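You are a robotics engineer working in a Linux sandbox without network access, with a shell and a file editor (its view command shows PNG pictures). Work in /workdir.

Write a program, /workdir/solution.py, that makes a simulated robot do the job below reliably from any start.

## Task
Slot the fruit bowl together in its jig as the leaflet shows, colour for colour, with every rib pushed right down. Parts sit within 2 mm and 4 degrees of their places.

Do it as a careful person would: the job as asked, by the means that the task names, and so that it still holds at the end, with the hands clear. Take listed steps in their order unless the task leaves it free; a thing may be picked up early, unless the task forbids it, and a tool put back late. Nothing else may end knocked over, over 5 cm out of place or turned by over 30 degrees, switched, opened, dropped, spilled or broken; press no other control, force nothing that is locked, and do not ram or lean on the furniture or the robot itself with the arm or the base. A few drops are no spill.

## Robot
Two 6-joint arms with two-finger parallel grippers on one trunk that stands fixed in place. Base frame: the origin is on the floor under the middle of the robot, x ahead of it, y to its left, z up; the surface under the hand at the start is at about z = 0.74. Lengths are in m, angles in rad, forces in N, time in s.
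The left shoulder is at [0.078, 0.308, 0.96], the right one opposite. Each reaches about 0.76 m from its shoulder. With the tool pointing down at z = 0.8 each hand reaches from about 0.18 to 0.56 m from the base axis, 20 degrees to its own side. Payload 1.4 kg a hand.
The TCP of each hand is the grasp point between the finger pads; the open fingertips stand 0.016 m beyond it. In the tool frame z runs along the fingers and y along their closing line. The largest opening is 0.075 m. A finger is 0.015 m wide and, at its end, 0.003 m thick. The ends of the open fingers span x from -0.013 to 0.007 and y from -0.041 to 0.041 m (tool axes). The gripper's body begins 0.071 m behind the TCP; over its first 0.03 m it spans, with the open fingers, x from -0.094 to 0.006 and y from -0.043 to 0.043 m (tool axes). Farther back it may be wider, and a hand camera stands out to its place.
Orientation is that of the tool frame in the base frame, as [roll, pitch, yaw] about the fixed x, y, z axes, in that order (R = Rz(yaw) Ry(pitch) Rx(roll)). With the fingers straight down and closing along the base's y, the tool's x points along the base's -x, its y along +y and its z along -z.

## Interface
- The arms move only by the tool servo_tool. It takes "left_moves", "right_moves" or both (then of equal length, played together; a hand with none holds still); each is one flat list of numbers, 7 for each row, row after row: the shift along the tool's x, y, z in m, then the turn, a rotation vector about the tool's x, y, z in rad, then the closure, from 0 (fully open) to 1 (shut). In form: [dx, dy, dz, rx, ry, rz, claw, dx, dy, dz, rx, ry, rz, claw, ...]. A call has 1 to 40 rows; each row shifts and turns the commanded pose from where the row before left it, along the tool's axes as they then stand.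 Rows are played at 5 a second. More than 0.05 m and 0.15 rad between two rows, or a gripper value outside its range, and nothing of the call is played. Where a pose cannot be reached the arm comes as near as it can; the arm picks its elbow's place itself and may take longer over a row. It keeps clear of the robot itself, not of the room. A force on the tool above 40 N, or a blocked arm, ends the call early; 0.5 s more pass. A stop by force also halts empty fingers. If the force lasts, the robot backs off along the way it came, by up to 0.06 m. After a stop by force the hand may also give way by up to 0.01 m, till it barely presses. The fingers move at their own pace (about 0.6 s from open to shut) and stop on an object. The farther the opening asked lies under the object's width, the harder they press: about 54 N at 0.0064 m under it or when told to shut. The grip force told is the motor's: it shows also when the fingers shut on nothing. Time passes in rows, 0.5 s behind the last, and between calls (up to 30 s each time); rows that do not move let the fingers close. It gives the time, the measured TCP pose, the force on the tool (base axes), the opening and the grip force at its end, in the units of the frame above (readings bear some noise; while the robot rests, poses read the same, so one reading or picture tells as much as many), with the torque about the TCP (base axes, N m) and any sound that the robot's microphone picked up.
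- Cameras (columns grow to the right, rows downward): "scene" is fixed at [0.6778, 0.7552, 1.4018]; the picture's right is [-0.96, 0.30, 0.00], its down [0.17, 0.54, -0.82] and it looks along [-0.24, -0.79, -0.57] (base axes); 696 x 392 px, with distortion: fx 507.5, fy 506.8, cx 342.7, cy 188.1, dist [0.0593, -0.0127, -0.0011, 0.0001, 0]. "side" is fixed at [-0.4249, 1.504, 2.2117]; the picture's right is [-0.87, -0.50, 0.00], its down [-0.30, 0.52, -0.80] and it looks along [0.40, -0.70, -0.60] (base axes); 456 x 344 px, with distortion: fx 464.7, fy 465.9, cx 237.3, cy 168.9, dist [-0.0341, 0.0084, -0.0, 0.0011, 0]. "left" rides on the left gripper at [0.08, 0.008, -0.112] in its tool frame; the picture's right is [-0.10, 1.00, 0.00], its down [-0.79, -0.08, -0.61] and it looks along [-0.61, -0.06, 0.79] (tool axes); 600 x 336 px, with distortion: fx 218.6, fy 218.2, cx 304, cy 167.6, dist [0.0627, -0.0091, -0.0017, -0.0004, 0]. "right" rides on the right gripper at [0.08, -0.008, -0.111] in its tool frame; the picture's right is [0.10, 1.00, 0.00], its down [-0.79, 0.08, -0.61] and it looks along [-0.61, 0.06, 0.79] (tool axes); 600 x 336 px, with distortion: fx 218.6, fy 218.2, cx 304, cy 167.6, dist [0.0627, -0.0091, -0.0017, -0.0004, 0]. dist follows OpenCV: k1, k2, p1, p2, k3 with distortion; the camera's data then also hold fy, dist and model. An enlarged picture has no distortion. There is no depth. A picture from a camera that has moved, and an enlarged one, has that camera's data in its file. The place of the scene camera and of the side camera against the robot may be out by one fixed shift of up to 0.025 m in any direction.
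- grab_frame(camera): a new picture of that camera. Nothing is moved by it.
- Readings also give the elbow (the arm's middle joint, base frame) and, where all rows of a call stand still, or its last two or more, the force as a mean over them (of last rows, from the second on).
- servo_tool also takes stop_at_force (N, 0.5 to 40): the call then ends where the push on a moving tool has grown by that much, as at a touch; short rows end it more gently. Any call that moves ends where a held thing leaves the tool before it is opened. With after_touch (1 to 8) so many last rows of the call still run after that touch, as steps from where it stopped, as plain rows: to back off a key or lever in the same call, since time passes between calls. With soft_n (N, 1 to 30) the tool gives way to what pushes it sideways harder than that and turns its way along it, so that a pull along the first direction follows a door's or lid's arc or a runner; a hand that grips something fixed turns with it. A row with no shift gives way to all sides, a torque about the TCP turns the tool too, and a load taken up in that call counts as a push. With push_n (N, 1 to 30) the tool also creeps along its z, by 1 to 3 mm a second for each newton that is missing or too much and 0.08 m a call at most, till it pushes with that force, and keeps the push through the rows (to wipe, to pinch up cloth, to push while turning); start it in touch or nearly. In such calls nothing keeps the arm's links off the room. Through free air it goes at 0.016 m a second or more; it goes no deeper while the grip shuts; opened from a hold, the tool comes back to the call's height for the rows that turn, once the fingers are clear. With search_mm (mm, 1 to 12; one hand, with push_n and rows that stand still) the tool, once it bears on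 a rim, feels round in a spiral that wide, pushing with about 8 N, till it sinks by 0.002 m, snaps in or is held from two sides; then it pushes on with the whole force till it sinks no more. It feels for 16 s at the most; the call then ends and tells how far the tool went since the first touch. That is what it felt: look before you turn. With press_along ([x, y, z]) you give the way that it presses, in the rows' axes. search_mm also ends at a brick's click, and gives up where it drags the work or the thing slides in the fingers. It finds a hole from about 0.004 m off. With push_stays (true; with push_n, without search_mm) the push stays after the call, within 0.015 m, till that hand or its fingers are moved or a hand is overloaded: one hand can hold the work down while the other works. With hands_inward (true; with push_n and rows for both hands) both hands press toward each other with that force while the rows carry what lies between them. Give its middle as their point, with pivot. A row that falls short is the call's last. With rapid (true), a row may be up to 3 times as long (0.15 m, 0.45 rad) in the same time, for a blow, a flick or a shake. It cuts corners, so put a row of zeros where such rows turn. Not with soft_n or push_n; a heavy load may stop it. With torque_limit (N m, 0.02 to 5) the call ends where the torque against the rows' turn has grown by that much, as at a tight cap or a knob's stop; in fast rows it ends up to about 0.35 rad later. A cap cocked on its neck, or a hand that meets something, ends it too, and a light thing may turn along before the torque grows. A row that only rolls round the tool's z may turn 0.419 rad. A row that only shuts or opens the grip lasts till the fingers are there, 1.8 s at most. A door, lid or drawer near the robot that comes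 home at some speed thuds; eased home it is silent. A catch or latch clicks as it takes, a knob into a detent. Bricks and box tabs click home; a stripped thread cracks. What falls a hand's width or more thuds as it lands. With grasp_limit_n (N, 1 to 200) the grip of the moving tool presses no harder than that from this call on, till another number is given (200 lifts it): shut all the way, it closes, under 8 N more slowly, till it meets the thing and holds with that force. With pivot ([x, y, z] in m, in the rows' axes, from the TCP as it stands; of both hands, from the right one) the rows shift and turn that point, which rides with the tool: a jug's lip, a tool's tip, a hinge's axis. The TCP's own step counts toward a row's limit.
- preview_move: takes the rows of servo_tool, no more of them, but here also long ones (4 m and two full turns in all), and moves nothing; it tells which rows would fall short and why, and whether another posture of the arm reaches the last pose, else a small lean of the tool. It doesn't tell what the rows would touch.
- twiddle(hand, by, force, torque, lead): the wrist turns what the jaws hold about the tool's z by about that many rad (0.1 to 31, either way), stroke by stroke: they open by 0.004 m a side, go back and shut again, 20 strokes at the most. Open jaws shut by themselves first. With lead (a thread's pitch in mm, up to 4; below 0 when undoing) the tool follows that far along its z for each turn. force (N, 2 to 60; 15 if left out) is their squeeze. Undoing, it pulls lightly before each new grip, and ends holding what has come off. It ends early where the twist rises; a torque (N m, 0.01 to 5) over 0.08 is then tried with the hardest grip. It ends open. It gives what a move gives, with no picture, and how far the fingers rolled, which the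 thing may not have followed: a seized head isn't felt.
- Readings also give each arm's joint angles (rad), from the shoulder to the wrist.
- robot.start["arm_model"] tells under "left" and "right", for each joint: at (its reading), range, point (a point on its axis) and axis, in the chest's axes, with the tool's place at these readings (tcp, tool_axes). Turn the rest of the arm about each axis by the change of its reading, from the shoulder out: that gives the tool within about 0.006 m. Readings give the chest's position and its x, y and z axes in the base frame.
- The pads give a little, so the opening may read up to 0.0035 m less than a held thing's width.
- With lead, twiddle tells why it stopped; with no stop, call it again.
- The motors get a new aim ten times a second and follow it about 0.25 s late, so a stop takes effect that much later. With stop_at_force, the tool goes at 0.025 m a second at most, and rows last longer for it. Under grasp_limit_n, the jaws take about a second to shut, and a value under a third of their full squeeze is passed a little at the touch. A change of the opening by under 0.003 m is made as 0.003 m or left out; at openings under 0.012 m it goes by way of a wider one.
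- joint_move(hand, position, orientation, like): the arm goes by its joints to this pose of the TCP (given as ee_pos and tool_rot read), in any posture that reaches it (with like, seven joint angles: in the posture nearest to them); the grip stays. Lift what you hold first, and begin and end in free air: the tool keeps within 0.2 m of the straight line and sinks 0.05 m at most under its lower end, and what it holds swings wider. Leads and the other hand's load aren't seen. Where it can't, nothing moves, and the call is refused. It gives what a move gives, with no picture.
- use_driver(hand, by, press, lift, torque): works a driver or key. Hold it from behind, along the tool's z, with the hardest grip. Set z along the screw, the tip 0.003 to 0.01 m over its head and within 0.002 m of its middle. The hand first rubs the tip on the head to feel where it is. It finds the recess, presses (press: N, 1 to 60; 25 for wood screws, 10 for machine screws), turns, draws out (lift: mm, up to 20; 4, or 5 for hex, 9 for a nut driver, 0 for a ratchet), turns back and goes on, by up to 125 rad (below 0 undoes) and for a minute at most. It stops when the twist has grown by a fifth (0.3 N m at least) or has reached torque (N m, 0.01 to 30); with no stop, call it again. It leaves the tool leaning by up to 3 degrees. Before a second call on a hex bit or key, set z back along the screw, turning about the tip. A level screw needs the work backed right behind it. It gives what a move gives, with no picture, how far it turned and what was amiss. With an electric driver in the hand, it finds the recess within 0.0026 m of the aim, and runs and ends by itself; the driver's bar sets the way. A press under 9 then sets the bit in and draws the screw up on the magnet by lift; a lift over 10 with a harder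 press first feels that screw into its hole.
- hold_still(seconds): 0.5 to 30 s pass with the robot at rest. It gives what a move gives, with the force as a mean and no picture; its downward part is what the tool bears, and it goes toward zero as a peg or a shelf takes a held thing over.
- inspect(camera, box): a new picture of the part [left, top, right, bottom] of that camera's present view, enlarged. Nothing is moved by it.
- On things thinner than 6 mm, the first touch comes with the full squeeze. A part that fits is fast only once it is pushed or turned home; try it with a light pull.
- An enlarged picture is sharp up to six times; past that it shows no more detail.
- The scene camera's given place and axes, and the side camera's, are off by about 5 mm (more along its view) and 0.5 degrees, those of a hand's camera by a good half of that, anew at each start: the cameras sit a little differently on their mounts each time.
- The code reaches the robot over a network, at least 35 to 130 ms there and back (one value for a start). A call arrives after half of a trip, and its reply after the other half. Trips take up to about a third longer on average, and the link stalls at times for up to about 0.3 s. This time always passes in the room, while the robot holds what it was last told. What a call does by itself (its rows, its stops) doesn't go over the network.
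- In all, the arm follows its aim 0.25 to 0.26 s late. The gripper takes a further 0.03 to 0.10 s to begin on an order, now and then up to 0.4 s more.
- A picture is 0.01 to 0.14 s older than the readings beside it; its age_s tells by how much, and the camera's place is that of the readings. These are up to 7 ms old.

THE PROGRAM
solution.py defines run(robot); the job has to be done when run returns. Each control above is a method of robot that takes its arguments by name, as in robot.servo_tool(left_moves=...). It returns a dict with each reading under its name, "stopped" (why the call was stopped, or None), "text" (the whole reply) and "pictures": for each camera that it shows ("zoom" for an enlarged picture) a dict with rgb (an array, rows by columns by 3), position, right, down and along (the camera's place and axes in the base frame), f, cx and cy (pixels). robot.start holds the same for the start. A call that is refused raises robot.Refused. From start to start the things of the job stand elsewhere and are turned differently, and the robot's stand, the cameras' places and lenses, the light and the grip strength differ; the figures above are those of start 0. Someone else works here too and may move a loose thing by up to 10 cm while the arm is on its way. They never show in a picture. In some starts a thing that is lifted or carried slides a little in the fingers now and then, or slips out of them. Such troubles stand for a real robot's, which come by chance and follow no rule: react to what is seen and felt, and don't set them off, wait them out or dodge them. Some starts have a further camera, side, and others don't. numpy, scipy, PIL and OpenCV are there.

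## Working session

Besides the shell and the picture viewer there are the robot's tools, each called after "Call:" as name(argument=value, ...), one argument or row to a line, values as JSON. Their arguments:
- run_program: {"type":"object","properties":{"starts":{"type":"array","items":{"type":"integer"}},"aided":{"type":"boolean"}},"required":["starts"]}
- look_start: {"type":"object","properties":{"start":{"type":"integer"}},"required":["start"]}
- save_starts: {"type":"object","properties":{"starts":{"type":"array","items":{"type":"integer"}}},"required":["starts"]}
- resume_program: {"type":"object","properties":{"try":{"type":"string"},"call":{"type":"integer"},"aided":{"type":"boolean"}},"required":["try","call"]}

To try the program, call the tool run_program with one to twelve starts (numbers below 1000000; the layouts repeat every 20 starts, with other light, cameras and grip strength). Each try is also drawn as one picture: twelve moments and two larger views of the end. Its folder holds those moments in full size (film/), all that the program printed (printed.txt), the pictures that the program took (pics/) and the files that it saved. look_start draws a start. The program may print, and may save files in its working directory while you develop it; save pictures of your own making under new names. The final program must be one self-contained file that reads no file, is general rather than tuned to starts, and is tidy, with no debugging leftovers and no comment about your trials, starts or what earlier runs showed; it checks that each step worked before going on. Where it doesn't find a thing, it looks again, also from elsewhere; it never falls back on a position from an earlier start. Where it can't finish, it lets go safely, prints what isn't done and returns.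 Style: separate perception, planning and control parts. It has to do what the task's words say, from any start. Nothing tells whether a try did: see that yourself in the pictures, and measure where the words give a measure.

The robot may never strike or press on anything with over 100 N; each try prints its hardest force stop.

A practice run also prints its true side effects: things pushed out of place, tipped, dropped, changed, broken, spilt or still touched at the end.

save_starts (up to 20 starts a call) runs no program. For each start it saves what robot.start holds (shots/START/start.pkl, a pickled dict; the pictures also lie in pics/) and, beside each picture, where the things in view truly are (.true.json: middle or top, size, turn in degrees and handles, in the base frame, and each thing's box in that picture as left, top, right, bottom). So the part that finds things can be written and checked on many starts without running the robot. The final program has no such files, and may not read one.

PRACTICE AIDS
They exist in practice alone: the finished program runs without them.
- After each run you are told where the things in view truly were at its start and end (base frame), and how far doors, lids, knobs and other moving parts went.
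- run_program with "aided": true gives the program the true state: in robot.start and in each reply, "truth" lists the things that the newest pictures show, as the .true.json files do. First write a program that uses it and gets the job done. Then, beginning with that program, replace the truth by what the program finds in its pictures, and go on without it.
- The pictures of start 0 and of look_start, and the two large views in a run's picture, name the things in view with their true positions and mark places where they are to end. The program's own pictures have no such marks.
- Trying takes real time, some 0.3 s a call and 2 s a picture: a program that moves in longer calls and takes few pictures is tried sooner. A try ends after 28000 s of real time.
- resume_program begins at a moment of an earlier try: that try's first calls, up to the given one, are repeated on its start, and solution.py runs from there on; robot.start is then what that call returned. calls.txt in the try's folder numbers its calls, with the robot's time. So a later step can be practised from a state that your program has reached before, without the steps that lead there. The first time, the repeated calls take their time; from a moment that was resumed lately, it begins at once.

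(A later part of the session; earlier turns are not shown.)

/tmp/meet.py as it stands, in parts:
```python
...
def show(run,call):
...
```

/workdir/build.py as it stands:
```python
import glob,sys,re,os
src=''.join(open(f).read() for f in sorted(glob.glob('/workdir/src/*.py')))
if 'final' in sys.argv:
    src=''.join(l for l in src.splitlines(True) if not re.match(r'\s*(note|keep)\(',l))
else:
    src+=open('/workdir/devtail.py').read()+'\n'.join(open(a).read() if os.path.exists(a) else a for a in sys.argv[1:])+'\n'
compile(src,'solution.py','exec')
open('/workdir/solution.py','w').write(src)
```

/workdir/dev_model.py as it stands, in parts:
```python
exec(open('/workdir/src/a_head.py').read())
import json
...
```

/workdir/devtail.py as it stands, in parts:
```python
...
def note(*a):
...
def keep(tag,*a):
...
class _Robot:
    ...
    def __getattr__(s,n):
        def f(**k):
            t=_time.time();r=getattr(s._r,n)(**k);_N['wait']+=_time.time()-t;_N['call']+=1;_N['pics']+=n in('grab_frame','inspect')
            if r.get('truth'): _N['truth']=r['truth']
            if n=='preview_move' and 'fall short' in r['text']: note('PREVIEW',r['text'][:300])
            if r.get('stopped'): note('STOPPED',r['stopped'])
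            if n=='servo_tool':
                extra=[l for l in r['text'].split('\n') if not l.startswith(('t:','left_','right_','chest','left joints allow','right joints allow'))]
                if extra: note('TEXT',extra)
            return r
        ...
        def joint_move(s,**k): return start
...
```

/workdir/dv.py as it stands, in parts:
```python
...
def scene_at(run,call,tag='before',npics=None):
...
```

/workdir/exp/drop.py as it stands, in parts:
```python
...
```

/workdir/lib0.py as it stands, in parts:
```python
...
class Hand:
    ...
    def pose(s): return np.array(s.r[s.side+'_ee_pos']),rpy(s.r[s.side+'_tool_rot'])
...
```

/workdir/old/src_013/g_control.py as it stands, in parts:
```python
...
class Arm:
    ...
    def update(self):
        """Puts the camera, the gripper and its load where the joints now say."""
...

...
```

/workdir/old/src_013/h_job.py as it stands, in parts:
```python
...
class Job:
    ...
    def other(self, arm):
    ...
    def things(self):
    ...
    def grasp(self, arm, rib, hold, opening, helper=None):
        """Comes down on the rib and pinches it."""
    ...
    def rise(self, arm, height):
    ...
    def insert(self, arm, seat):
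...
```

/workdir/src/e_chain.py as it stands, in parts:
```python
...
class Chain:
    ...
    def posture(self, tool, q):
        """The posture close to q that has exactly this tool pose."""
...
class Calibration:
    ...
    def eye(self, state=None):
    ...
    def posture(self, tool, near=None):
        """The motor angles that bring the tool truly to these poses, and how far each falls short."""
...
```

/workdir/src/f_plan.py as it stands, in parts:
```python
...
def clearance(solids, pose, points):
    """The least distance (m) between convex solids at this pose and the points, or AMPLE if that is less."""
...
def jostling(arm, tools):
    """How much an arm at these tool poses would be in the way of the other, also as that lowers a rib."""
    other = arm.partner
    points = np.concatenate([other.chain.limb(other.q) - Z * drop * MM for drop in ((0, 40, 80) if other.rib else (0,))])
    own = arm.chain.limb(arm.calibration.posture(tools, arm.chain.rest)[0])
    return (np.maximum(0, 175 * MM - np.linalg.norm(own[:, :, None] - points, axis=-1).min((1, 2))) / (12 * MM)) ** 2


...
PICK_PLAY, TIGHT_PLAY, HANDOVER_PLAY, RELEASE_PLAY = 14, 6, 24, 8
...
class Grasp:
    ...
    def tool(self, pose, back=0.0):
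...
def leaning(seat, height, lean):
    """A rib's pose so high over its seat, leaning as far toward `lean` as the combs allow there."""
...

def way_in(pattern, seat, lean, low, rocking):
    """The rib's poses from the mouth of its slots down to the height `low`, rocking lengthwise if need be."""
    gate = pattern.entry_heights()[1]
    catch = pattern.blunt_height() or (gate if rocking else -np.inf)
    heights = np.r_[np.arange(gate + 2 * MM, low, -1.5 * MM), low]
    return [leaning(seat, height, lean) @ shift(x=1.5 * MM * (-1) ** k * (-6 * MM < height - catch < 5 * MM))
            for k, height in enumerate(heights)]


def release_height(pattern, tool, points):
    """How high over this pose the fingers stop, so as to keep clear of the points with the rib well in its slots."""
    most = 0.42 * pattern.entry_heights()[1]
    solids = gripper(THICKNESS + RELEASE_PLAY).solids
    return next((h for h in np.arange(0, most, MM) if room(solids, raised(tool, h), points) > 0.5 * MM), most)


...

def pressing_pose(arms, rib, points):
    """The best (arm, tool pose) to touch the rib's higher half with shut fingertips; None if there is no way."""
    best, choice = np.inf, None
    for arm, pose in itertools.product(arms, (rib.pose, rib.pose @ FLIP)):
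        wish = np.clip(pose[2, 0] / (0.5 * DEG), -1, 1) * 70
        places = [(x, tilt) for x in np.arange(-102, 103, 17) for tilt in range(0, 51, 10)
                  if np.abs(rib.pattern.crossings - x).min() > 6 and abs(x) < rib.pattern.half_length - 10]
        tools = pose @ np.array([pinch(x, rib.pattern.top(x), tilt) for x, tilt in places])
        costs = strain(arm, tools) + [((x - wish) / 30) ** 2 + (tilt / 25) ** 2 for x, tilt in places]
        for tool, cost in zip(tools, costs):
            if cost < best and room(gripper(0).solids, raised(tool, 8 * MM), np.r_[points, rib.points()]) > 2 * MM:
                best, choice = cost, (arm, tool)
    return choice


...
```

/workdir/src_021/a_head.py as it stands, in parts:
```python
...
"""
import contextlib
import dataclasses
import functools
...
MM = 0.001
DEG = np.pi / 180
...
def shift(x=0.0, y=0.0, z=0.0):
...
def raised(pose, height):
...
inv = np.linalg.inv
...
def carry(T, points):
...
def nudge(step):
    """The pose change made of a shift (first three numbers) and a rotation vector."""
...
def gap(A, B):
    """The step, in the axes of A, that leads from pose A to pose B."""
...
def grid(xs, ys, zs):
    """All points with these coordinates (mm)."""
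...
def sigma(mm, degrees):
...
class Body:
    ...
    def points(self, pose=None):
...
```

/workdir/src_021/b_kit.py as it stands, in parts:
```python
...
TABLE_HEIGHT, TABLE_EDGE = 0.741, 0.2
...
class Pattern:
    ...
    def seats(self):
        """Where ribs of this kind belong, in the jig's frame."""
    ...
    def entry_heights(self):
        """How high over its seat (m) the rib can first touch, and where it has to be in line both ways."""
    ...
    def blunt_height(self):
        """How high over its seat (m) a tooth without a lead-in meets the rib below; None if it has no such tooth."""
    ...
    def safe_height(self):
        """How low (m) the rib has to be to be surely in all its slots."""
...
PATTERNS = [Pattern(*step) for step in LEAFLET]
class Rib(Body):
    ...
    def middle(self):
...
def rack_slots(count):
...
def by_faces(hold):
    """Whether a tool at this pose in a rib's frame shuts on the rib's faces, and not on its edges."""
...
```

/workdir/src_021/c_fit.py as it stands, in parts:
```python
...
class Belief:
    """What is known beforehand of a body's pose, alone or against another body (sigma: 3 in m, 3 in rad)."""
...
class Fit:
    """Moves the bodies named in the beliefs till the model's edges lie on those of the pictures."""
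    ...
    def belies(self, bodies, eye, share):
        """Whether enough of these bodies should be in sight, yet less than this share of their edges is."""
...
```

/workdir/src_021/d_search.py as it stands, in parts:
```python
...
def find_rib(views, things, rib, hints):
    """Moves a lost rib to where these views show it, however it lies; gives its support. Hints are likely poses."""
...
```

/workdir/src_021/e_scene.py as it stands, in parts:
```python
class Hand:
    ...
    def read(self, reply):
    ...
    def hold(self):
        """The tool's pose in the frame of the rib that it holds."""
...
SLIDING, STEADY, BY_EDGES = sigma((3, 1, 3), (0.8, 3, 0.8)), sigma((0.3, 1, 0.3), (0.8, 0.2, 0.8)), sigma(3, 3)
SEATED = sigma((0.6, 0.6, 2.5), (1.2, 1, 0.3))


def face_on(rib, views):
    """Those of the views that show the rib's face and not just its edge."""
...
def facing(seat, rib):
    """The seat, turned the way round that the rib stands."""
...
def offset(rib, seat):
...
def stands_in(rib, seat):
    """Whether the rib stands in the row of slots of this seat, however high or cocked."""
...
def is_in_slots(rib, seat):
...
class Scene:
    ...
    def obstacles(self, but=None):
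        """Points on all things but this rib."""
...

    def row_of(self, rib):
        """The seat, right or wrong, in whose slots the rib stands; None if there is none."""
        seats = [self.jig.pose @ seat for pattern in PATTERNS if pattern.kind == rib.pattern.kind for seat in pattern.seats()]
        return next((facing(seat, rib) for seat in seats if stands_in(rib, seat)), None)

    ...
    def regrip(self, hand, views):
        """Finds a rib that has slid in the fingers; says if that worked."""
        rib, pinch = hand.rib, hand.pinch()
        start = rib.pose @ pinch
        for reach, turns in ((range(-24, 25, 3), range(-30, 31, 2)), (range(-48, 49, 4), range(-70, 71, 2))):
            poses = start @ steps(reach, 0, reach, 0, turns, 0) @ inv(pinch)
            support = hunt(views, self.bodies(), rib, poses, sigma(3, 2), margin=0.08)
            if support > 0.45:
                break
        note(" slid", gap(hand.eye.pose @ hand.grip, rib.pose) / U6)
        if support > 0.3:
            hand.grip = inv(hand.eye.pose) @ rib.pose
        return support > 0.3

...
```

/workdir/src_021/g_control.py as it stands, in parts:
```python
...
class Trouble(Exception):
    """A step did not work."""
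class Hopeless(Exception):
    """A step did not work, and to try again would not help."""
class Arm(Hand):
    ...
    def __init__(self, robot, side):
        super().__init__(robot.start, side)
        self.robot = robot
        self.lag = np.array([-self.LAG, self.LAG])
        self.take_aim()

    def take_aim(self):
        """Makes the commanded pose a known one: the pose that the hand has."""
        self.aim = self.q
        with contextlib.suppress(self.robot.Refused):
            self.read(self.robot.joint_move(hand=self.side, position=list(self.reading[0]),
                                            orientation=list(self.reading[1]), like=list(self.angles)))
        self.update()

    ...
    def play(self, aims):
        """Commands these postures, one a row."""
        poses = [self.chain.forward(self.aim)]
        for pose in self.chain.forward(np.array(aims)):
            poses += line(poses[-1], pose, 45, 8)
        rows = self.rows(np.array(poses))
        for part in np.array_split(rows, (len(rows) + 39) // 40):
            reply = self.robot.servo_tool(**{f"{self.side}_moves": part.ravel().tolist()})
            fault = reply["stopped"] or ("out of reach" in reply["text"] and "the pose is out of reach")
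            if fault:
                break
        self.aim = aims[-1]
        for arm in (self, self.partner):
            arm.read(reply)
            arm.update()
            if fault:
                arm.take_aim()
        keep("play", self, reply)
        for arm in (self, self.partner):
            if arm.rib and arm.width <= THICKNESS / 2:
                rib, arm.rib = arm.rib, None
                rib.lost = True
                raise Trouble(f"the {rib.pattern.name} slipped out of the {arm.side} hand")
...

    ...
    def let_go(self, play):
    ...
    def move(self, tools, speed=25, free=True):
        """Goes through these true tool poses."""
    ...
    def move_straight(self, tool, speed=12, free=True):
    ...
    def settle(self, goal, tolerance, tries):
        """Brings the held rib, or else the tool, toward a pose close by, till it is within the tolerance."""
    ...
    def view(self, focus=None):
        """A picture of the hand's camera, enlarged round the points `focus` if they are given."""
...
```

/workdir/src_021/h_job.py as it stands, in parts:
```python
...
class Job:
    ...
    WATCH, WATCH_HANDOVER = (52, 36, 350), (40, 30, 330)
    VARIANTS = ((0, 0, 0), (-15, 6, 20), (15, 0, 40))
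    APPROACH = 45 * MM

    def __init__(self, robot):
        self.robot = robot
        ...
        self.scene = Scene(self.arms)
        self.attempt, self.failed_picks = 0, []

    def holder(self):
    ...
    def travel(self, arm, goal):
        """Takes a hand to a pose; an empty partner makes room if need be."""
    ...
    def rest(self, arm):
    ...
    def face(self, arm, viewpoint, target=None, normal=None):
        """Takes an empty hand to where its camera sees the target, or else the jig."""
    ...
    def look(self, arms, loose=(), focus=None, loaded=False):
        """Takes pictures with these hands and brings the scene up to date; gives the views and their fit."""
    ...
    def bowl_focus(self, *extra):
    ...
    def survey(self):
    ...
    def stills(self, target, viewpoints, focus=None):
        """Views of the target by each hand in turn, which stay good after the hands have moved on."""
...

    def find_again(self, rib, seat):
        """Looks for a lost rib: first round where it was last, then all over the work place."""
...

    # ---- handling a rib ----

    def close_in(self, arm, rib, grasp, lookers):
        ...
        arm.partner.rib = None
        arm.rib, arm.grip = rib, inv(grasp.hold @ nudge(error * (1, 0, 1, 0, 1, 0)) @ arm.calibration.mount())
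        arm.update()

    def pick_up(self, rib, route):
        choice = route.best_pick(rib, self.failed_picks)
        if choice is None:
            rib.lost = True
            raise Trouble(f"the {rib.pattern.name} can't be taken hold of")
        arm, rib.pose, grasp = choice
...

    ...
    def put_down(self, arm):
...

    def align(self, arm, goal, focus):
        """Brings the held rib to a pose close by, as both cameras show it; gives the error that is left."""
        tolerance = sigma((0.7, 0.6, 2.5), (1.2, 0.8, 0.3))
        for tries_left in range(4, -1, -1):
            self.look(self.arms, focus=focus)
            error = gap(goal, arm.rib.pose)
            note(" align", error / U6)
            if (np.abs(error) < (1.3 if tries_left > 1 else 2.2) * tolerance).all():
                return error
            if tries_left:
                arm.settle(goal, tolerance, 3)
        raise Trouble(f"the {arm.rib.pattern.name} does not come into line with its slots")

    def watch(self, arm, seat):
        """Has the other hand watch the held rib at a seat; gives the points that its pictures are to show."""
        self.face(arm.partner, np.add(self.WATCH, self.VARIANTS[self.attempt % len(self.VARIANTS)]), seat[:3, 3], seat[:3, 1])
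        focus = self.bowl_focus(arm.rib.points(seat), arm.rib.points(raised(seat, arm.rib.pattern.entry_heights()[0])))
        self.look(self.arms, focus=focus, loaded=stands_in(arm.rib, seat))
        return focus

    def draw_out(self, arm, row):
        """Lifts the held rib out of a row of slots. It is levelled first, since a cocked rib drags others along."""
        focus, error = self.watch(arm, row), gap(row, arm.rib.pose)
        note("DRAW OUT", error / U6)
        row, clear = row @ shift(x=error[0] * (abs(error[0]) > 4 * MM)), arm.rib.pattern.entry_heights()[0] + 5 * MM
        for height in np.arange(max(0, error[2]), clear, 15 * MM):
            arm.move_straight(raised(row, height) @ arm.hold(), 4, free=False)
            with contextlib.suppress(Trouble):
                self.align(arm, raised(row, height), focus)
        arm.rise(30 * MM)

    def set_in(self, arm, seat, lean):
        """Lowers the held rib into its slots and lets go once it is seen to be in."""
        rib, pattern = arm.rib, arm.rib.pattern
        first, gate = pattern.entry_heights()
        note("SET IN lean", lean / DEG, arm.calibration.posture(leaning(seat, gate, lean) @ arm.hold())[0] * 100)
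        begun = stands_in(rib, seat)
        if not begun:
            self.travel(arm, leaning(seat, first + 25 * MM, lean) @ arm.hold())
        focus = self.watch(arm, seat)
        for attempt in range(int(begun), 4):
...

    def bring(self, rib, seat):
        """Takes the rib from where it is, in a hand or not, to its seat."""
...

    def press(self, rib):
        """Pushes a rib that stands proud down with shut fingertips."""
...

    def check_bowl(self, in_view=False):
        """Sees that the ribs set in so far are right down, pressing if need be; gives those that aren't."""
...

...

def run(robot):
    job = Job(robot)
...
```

```bash
cd /workdir && python3 - <<'E'
def sub(f,a,b,n=1):
    s=open(f).read(); assert s.count(a)==n,(f,a,s.count(a)); open(f,'w').write(s.replace(a,b))
def between(f,a,b,new):
    s=open(f).read(); i=s.index(a); j=s.index(b,i); open(f,'w').write(s[:i]+new+s[j:])
sub('src/f_plan.py','175 * MM - np','165 * MM - np')
# regrip
sub('src/e_scene.py','''        if support > 0.3:
            hand.grip = inv(hand.eye.pose) @ rib.pose
''','''        if by_faces(pinch):
            rib.pose = start @ nudge(gap(start, rib.pose @ pinch) * IN_PLANE) @ inv(pinch)
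        if support > 0.3:
            hand.grip = inv(hand.eye.pose) @ rib.pose
''')
sub('src/e_scene.py','''SEATED = sigma((0.6, 0.6, 2.5), (1.2, 1, 0.3))
''','''SEATED = sigma((0.6, 0.6, 2.5), (1.2, 1, 0.3))
# The parts of a step, in the tool's axes, by which a rib can slide between the fingers.
IN_PLANE = np.array([1, 0, 1, 0, 1, 0])
''')
sub('src/h_job.py','error * (1, 0, 1, 0, 1, 0)','error * IN_PLANE')
sub('src/e_scene.py','''    def row_of(self, rib):''','''    def vacancies(self):
        """The (pattern, seat) pairs that are still to be filled, in the leaflet's order."""
        places = [(pattern, self.jig.pose @ seat) for pattern in PATTERNS for seat in pattern.seats()]
        return [(pattern, seat) for pattern, seat in places
                if not any(np.allclose(seat[:3, 3], taken[:3, 3]) for taken in self.seats.values())]

    def lose(self, ribs):
        for rib in ribs:
            rib.lost = True
            self.seats.pop(rib, None)

    def row_of(self, rib):''')
between('src/f_plan.py','def way_in(','def release_height','''def way_in(pattern, seat, lean, high, low, sway):
    """The rib's poses from one height over its seat down to another, swaying lengthwise so as not to catch.

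    With no sway asked for, it sways only a little, where a blunt tooth has to find its way.
    """
    heights = np.r_[np.arange(high, low, -1.5 * MM), low]
    catch = pattern.blunt_height() or -np.inf
    sways = sway * (heights > low + 2 * MM) if sway else 1.5 * MM * (np.abs(heights - catch) < 5.5 * MM)
    return [leaning(seat, height, lean) @ shift(x=(-1) ** k * sways[k]) for k, height in enumerate(heights)]


''')
between('src/h_job.py','    def align(self','    def bring(self','''    def align(self, arm, goal, focus):
        """Brings the held rib as near as it will come to a pose close by, as both cameras show it; gives the error."""
        for tries in range(5):
            self.look(self.arms, focus=focus)
            error = gap(goal, arm.rib.pose)
            note(" align", error / U6)
            blocked = tries > 0 and error[2] > 6 * MM
            if blocked or tries == 4 or (np.abs(error) < (1.3 if tries < 3 else 2.2) * self.IN_LINE).all():
                return error
            arm.settle(goal, self.IN_LINE, 8)

    def watch(self, arm, seat):
        """Has the other hand watch the held rib at a seat; gives the points that its pictures are to show."""
        rib, viewpoint = arm.rib, np.add(self.WATCH, self.VARIANTS[len(self.troubles) % len(self.VARIANTS)])
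        first = rib.pattern.entry_heights()[0]
        self.face(arm.partner, viewpoint, seat[:3, 3] + Z * first / 2, seat[:3, 1])
        focus = self.bowl_focus(rib.points(seat), rib.points(raised(seat, first)))
        _, fit = self.look(self.arms, focus=focus, loaded=stands_in(rib, seat))
        gone = [other for other in self.scene.seats if fit.belies([other], None, 0.12)]
        if gone:
            self.scene.lose(gone)
            raise Trouble(f"the {gone[0].pattern.name} has left its seat")
        return focus

    def draw_out(self, arm, row):
        """Lifts the held rib out of a row of slots. It is levelled first, since a cocked rib drags others along."""
        focus, error = self.watch(arm, row), gap(row, arm.rib.pose)
        note("DRAW OUT", error / U6)
        row, clear = row @ shift(x=error[0] * (abs(error[0]) > 4 * MM)), arm.rib.pattern.entry_heights()[0] + 5 * MM
        for height in np.arange(max(0, error[2]), clear, 15 * MM):
            arm.move_straight(raised(row, height) @ arm.hold(), 4, free=False)
            self.align(arm, raised(row, height), focus)
        arm.rise(30 * MM)

    def line_up(self, arm, seat, lean, focus):
        """Brings the held rib to the mouth of its slots, lifting it no more than need be; gives the error left."""
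        first, gate = arm.rib.pattern.entry_heights()
        heights = [first, gate] if offset(arm.rib, seat)[2] > gate + 3 * MM else [gate]
        for height in heights:
            goal = leaning(seat, height + 4 * MM, lean)
            arm.move_straight(goal @ arm.hold(), 6, free=False)
            error = self.align(arm, goal, focus)
        return error

    def set_in(self, arm, seat, lean):
        """Lowers the held rib into its slots and lets go once it is seen to be in."""
        rib, pattern = arm.rib, arm.rib.pattern
        first, gate = pattern.entry_heights()
        note("SET IN lean", lean / DEG, arm.calibration.posture(leaning(seat, gate, lean) @ arm.hold())[0] * 100)
        if not stands_in(rib, seat):
            self.travel(arm, leaning(seat, first + 25 * MM, lean) @ arm.hold())
        focus = self.watch(arm, seat)
        for tries in range(5):
            if is_in_slots(rib, seat):
                high, error = offset(rib, seat)[2] + 3 * MM, np.zeros(6)
            else:
                high, error = gate + 2 * MM, self.line_up(arm, seat, lean, focus)
            if error[2] > 6 * MM:
                continue
            # What is left of the error is kept: to reverse a joint on the way down would do more harm.
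            kept = nudge(np.clip(error, -2 * self.IN_LINE, 2 * self.IN_LINE) * (1, 1, 0, 1, 0, 1)) @ arm.hold()
            low = max(release_height(pattern, seat @ arm.hold(), self.scene.obstacles(rib)), 3 * MM if lean else 0)
            way = way_in(pattern, seat, lean, high, low - min(tries, 2) * 3 * MM, (0, 1.5, 2, 2.5, 3)[tries] * MM)
            arm.move([pose @ kept for pose in way], 2 if tries or pattern.blunt_height() else 4, free=False)
            self.look(self.arms, focus=focus, loaded=True)
            error = gap(seat, rib.pose)
            note("down", tries, "low", round(low / MM), error / U6)
            if error[2] + 0.05 * abs(error[4]) < pattern.safe_height():
                arm.play([(arm.aim + arm.q) / 2])
                arm.let_go(RELEASE_PLAY)
                self.scene.seats[rib] = seat
                arm.rise(35 * MM)
                return
        raise Trouble(f"the {pattern.name} does not go into its slots")

''')
sub('src/h_job.py','''    APPROACH = 45 * MM
''','''    APPROACH = 45 * MM
    IN_LINE = sigma((0.7, 0.6, 3.5), (1.2, 0.8, 0.3))
''')
sub('src/h_job.py','self.attempt, self.failed_picks = 0, []','self.troubles, self.failed_picks = [], collections.defaultdict(list)')
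sub('src/a_head.py','import contextlib\n','import collections\nimport contextlib\n')
E
grep -n "attempt\|failed_picks" src/*.py
```

```text
src/h_job.py:17:        self.troubles, self.failed_picks = [], collections.defaultdict(list)
src/h_job.py:167:        choice = route.best_pick(rib, self.failed_picks)
src/h_job.py:173:        self.failed_picks.append((arm, grasp.tool(rib.pose)))
src/h_job.py:185:        self.failed_picks.pop()
src/h_job.py:353:        scene, self.failed_picks = self.scene, []
src/h_job.py:355:        for self.attempt in range(12):
src/h_job.py:358:                if self.attempt:
```

```bash
cd /workdir && python3 - <<'E'
def sub(f,a,b,n=1):
    s=open(f).read(); assert s.count(a)==n,(f,a,s.count(a)); open(f,'w').write(s.replace(a,b))
def between(f,a,b,new):
    s=open(f).read(); i=s.index(a); j=s.index(b,i) if b else len(s); open(f,'w').write(s[:i]+new+s[j:])
J='src/h_job.py'
sub(J,'self.troubles, self.failed_picks = [], collections.defaultdict(list)','self.troubles, self.failed_picks, self.put_off = [], [], []')
sub('src/a_head.py','import collections\n','')
sub(J,'''    IN_LINE = sigma((0.7, 0.6, 3.5), (1.2, 0.8, 0.3))
''','''    # How nearly a rib is to be in line with its slots, and how far above its goal it counts as blocked.
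    IN_LINE, BLOCKED = sigma((0.7, 0.6, 3.5), (1.2, 0.8, 0.3)), 6 * MM
''')
sub(J,'blocked = tries > 0 and error[2] > 6 * MM','blocked = tries > 0 and error[2] > self.BLOCKED')
sub(J,'if error[2] > 6 * MM:\n                continue','if error[2] > self.BLOCKED:\n                continue')
sub(J,'''            goal = leaning(seat, height + 4 * MM, lean)
            arm.move_straight(goal @ arm.hold(), 6, free=False)
            error = self.align(arm, goal, focus)
        return error
''','''            goal, free = leaning(seat, height + 4 * MM, lean), not stands_in(arm.rib, seat)
            arm.move_straight(goal @ arm.hold(), 8 if free else 4, free)
            error = self.align(arm, goal, focus)
            if error[2] > self.BLOCKED:
                break
        return error
''')
sub(J,'''        if choice is None:
            rib.lost = True
''','''        if choice is None or len(self.failed_picks) > 3:
            rib.lost, self.failed_picks = True, []
            self.put_off.append(rib)
''')
sub(J,'''        self.failed_picks.append((arm, grasp.tool(rib.pose)))
''','''        self.failed_picks.append((arm, grasp.tool(rib.pose)))
        for hand in self.arms:
            hand.take_aim()
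''')
between(J,'    def find_again(','    # ---- handling','''    def take_stock(self):
        """Looks over the bowl and the racks; ribs that aren't in their places count as lost."""
        scene, views = self.scene, []
        for aside in (0, 200, -200):
            views += self.stills(carry(scene.jig.pose, Y * aside * MM), self.SEARCH[:2])
        if views:
            ribs = [rib for rib in scene.ribs if not rib.lost]
            fit = Fit(views, scene.things(), [Belief(rib, sigma(1.5, 1)) for rib in ribs], (4, 3, 3))
            note("STOCK", len(views), np.array([fit.support(rib) for rib in ribs]) * 100)
            scene.lose([rib for rib in ribs if fit.belies([rib], None, 0.3)])

    def find_again(self, rib):
        """Looks for a lost rib: first round where it was last, then all over the work place."""
        scene, views = self.scene, []
        seats = [seat for pattern, seat in scene.vacancies() if pattern is rib.pattern]
        slots = [rack.pose @ slot for rack in scene.racks.values() for slot in rack_slots(len(rack.solids) - 2)]
        hints = np.array([rib.pose] + seats + slots)
        for spot in [rib.middle(), *carry(scene.jig.pose, grid((-50, -200), (0, -300, 300), 0))]:
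            views += self.stills(np.r_[spot[:2], TABLE_HEIGHT], self.SEARCH)
            keep("stills", scene, views, rib)
            if views and find_rib(views, scene.things(), rib, hints) > 0.4:
                views += self.stills(rib.middle(), ((25, 58, 320),), rib.points())
                support = Fit(views, scene.things() + [rib], [Belief(rib, sigma(3, 3))], (4, 3, 3)).support(rib)
                note("FOUND", rib.pattern.name, "%.2f" % support, gap(scene.jig.pose, rib.pose)[:3] / MM, Rotation.from_matrix(rib.pose[:3, :3]).as_euler("xyz", degrees=True))
                if support > 0.4:
                    rib.lost = False
                    scene.seats.update((rib, facing(seat, rib)) for seat in seats if is_in_slots(rib, seat))
                    return
        raise Hopeless(f"the {rib.pattern.name} is not to be found")

''')
sub(J,'''    VARIANTS =''','''    SEARCH = ((5, 62, 360), (35, 45, 380), (70, 58, 360))
    VARIANTS =''')
between(J,'    def check_bowl(','def run(robot)','''    def check_bowl(self, in_view):
        """Sees that the ribs set in so far are right down, pressing if need be; gives those that aren't."""
        seats = self.scene.seats
        for presses_left in (3, 2, 1, 0):
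            for arm in [] if in_view else self.arms:
                self.face(arm, self.WATCH)
            focus = self.bowl_focus(*(rib.points(seat) for rib, seat in seats.items()))
            strays = self.scene.strays([arm.view(focus) for arm in self.arms])
            if strays is None:
                raise Trouble("the bowl is not seen")
            proud = [rib for rib, support in strays.items() if support > 0.3 and is_in_slots(rib, seats[rib])]
            if not presses_left or not strays or not (proud or in_view):
                self.scene.lose(set(strays) - set(proud))
                return list(strays)
            if not in_view:
                self.press(proud[0])
            in_view = False

    # ---- the whole job ----

    def free_hand(self):
        """Lets go of a rib that is still held: where it is if it stands in slots, else on the table."""
        arm = self.holder()
        if arm and self.scene.row_of(arm.rib) is None:
            self.put_down(arm)
        elif arm:
            arm.rib.lost = True
            arm.let_go(RELEASE_PLAY)
            arm.rise(35 * MM)

    def recover(self):
        """Takes empty hands aside and finds lost ribs. After the same trouble three times, it doubts all the ribs."""
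        afresh = self.troubles.count(self.troubles[-1]) % 3 == 0
        if afresh or any(rib.lost for rib in self.scene.ribs):
            self.free_hand()
        for arm in self.arms:
            if not arm.rib:
                if arm.opening == 0:
                    arm.let_go(RELEASE_PLAY)
                self.rest(arm)
        if afresh:
            self.take_stock()
        for rib in self.scene.ribs:
            if rib.lost:
                self.find_again(rib)

    def fill(self, count):
        """Works till so many ribs are in the bowl and the last is right down; gives earlier ones that are not."""
        scene, self.troubles, self.failed_picks, self.put_off = self.scene, [], [], []
        unsettled = False
        while len(self.troubles) < 15:
            keep("mark", scene)
            try:
                if unsettled:
                    self.recover()
                unsettled, adding = False, len(scene.seats) < count
                if adding:
                    self.bring(*next_task(scene, self.put_off))
                last = list(scene.seats)[-1]
                strays = self.check_bowl(in_view=adding)
                for rib in strays:
                    if rib is last or rib.lost:
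                        scene.seats.pop(rib, None)
                        raise Trouble(f"the {rib.pattern.name} is not right down")
                if len(scene.seats) == count:
                    return strays
            except Trouble as trouble:
                print(f"Trying again: {trouble}.")
                note("TROUBLE", trouble)
                self.troubles.append(str(trouble))
                unsettled = True
        raise Hopeless(self.troubles[-1])

    def assemble(self):
        self.survey()
        for count in range(len(self.scene.ribs)):
            self.fill(count + 1)
        strays = self.fill(len(self.scene.ribs))
        if strays:
            raise Hopeless("not right down: " + ", ".join(rib.pattern.name for rib in strays))

    def withdraw(self):
        """Lets go of what a hand still holds, and takes both hands aside."""
        with contextlib.suppress(Trouble, self.robot.Refused):
            self.free_hand()
        for arm in self.arms if self.scene.jig else []:
            with contextlib.suppress(Trouble, self.robot.Refused):
                self.rest(arm)


''')
sub('src/f_plan.py','''def pressing_pose(''','''def next_task(scene, put_off):
    """The next (rib, seat) in the leaflet's order; ribs that were put off and seats that are covered come later."""
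    def rank(task):
        rib, seat = task
        loose = [other.points() for other in scene.ribs if other is not rib and other not in scene.seats]
        covered = any(clearance([rib.pattern.hull], raised(seat, height * MM), points) < 0
                      for points in loose for height in (0, 25, 50))
        return not any(hand.rib is rib for hand in scene.hands), covered, put_off.count(rib)

    vacancies = scene.vacancies()
    return min(((rib, seat) for pattern, seat in vacancies for rib in scene.ribs
                if pattern.kind == vacancies[0][0].kind and rib.pattern is pattern and rib not in scene.seats), key=rank)


def pressing_pose(''')
sub('src/g_control.py','''        self.aim = self.q
        with contextlib''','''        self.aim = self.q
        with contextlib''')
E
sed -n '/def take_aim/,/def rows/p' src/g_control.py
```

```text
    def take_aim(self):
        """Makes the commanded pose a known one: the pose that the hand has."""
        self.aim = self.q
        with contextlib.suppress(self.robot.Refused):
            self.read(self.robot.joint_move(hand=self.side, position=list(self.reading[0]),
                                            orientation=list(self.reading[1]), like=list(self.angles)))
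        self.update()

    def rows(self, poses):
```

```bash
cd /workdir && python3 - <<'E'
def sub(f,a,b,n=1):
    s=open(f).read(); assert s.count(a)==n,(f,a,s.count(a)); open(f,'w').write(s.replace(a,b))
J='src/h_job.py';G='src/g_control.py'
sub(J,'''                for rib in strays:
                    if rib is last or rib.lost:
                        scene.seats.pop(rib, None)
                        raise Trouble(f"the {rib.pattern.name} is not right down")
                if len(scene.seats) == count:
''','''                if last in strays:
                    scene.seats.pop(last, None)
                for rib in set(strays) - set(scene.seats):
                    raise Trouble(f"the {rib.pattern.name} is not right down")
                if len(scene.seats) >= count:
''')
sub(G,'''        self.aim = self.q
        with contextlib.suppress(self.robot.Refused):
            self.read(self.robot.joint_move(hand=self.side, position=list(self.reading[0]),
                                            orientation=list(self.reading[1]), like=list(self.angles)))
        self.update()
''','''        with contextlib.suppress(self.robot.Refused):
            reply = self.robot.joint_move(hand=self.side, position=list(self.reading[0]),
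                                          orientation=list(self.reading[1]), like=list(self.angles))
            note("  take aim", self.side, (self.aim - self.q) * 1000)
            self.aim = self.q
            self.read(reply)
            self.update()
''')
sub(G,'''        self.lag = np.array([-self.LAG, self.LAG])
''','''        self.aim, self.lag = self.q, np.array([-self.LAG, self.LAG])
''')
sub(G,'''            if fault:
                arm.take_aim()
''','''            if fault:
                arm.aim = arm.q
                arm.take_aim()
''')
sub('devtail.py','''            t=_time.time();r=getattr(s._r,n)(**k);''','''            t=_time.time()
            try: r=getattr(s._r,n)(**k)
            except s.Refused as e: note('REFUSED',n,str(e)[:150]);raise
            ''')
E
python3 build.py exp/drop.py && python3 -m pyflakes solution.py 2>/dev/null | head; grep -n "def _restore" -A3 solution.py | head -5
```

```text
2229:def _restore(robot,folder,call):
2230-    start,log=_pk.load(open(folder+'/log.pkl','rb'))
2231-    start=dict(start,pictures={})
2232-    for c in ('left','right','scene'):
```

```bash
cd /workdir && python3 - <<'E'
def sub(f,a,b,n=1):
    s=open(f).read(); assert s.count(a)==n,(f,a,s.count(a)); open(f,'w').write(s.replace(a,b))
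sub('src/h_job.py','''                for rib in set(strays) - set(scene.seats):
                    raise Trouble(f"the {rib.pattern.name} is not right down")
''','''                unseated = [rib for rib in strays if rib not in scene.seats]
                if unseated:
                    raise Trouble(f"the {unseated[0].pattern.name} is not right down")
''')
E
python3 build.py && cat > /tmp/nt.py <<'E'
import sys;sys.path.insert(0,'/workdir')
from dv import *
for c in (100,300,600,800):
    S,hs,vs=scene_at('021_start126',c,'after')
    t=time.time();r,s=next_task(S,[]);print(c,len(S.seats),len(S.vacancies()),r.pattern.name,gap(S.jig.pose,s)[:3]/MM,[h.rib and h.rib.pattern.name for h in S.hands],round(time.time()-t,2))
    r2,s=next_task(S,[r]);print('   ',r2.pattern.name,r2 is r)
for p in PATTERNS[2::4]:
    for sway in (0,2*MM): print([(round(w[2,3]/MM,1),round(w[0,3]/MM,1)) for w in way_in(p,np.eye(4),0,p.entry_heights()[1]+2*MM,2*MM,sway)][::2])
E
python3 /tmp/nt.py 2>&1 | sed 's/np.float64//g' | cut -c1-220
```

```text
Traceback (most recent call last):
  File "/tmp/nt.py", line 2, in <module>
    from dv import *
  File "/workdir/dv.py", line 2, in <module>
    for _f in sorted(glob.glob('/workdir/src/*.py')): exec(compile(open(_f).read(),_f,'exec'))
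                                                      ~~~~^^^^^^^^^^^^^^^^^^^^^^^^^^^^^^^^^^^^
  File "/workdir/src/a_head.py", line 14, in <module>
    from scipy.optimize import linear_sum_assignment
  File "scipy/linalg/_cythonized_array_utils.pyx", line 11, in init scipy.linalg._cythonized_array_utils
  File "/tmp/nt.py", line 4, in <module>
    S,hs,vs=scene_at('021_start126',c,'after')
            ^^^^^^^^
NameError: name 'scene_at' is not defined
```

```bash
cd /workdir && mv /tmp/nt.py /tmp/t_next.py; rm -rf /tmp/__pycache__/nt*; python3 /tmp/t_next.py 2>&1 | sed 's/np.float64//g' | cut -c1-220 | tail -14
```

```text
100 1 12 long walnut rib [17.  0.  0.] ['long walnut rib', None] 0.01
    long walnut rib True
300 3 10 long padauk rib [51.  0.  0.] [None, 'long padauk rib'] 0.01
    long padauk rib True
600 7 6 short padauk rib [  0. -34.   0.] [None, 'short padauk rib'] 0.01
    short padauk rib True
800 9 4 short oak rib [ -0. -68.   0.] [None, None] 0.01
    short oak rib False
[((13.8), (0.0)), ((10.8), (0.0)), ((7.8), (0.0)), ((4.8), (0.0)), ((2.0), (0.0))]
[((13.8), (2.0)), ((10.8), (2.0)), ((7.8), (2.0)), ((4.8), (2.0)), ((2.0), (0.0))]
[((28.7), (0.0)), ((25.7), (0.0)), ((22.7), (1.5)), ((19.7), (1.5)), ((16.7), (1.5)), ((13.7), (1.5)), ((10.7), (0.0)), ((7.7), (0.0)), ((4.7), (0.0)), ((2.0), (0.0))]
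[((28.7), (2.0)), ((25.7), (2.0)), ((22.7), (2.0)), ((19.7), (2.0)), ((16.7), (2.0)), ((13.7), (2.0)), ((10.7), (2.0)), ((7.7), (2.0)), ((4.7), (2.0)), ((2.0), (0.0))]
```

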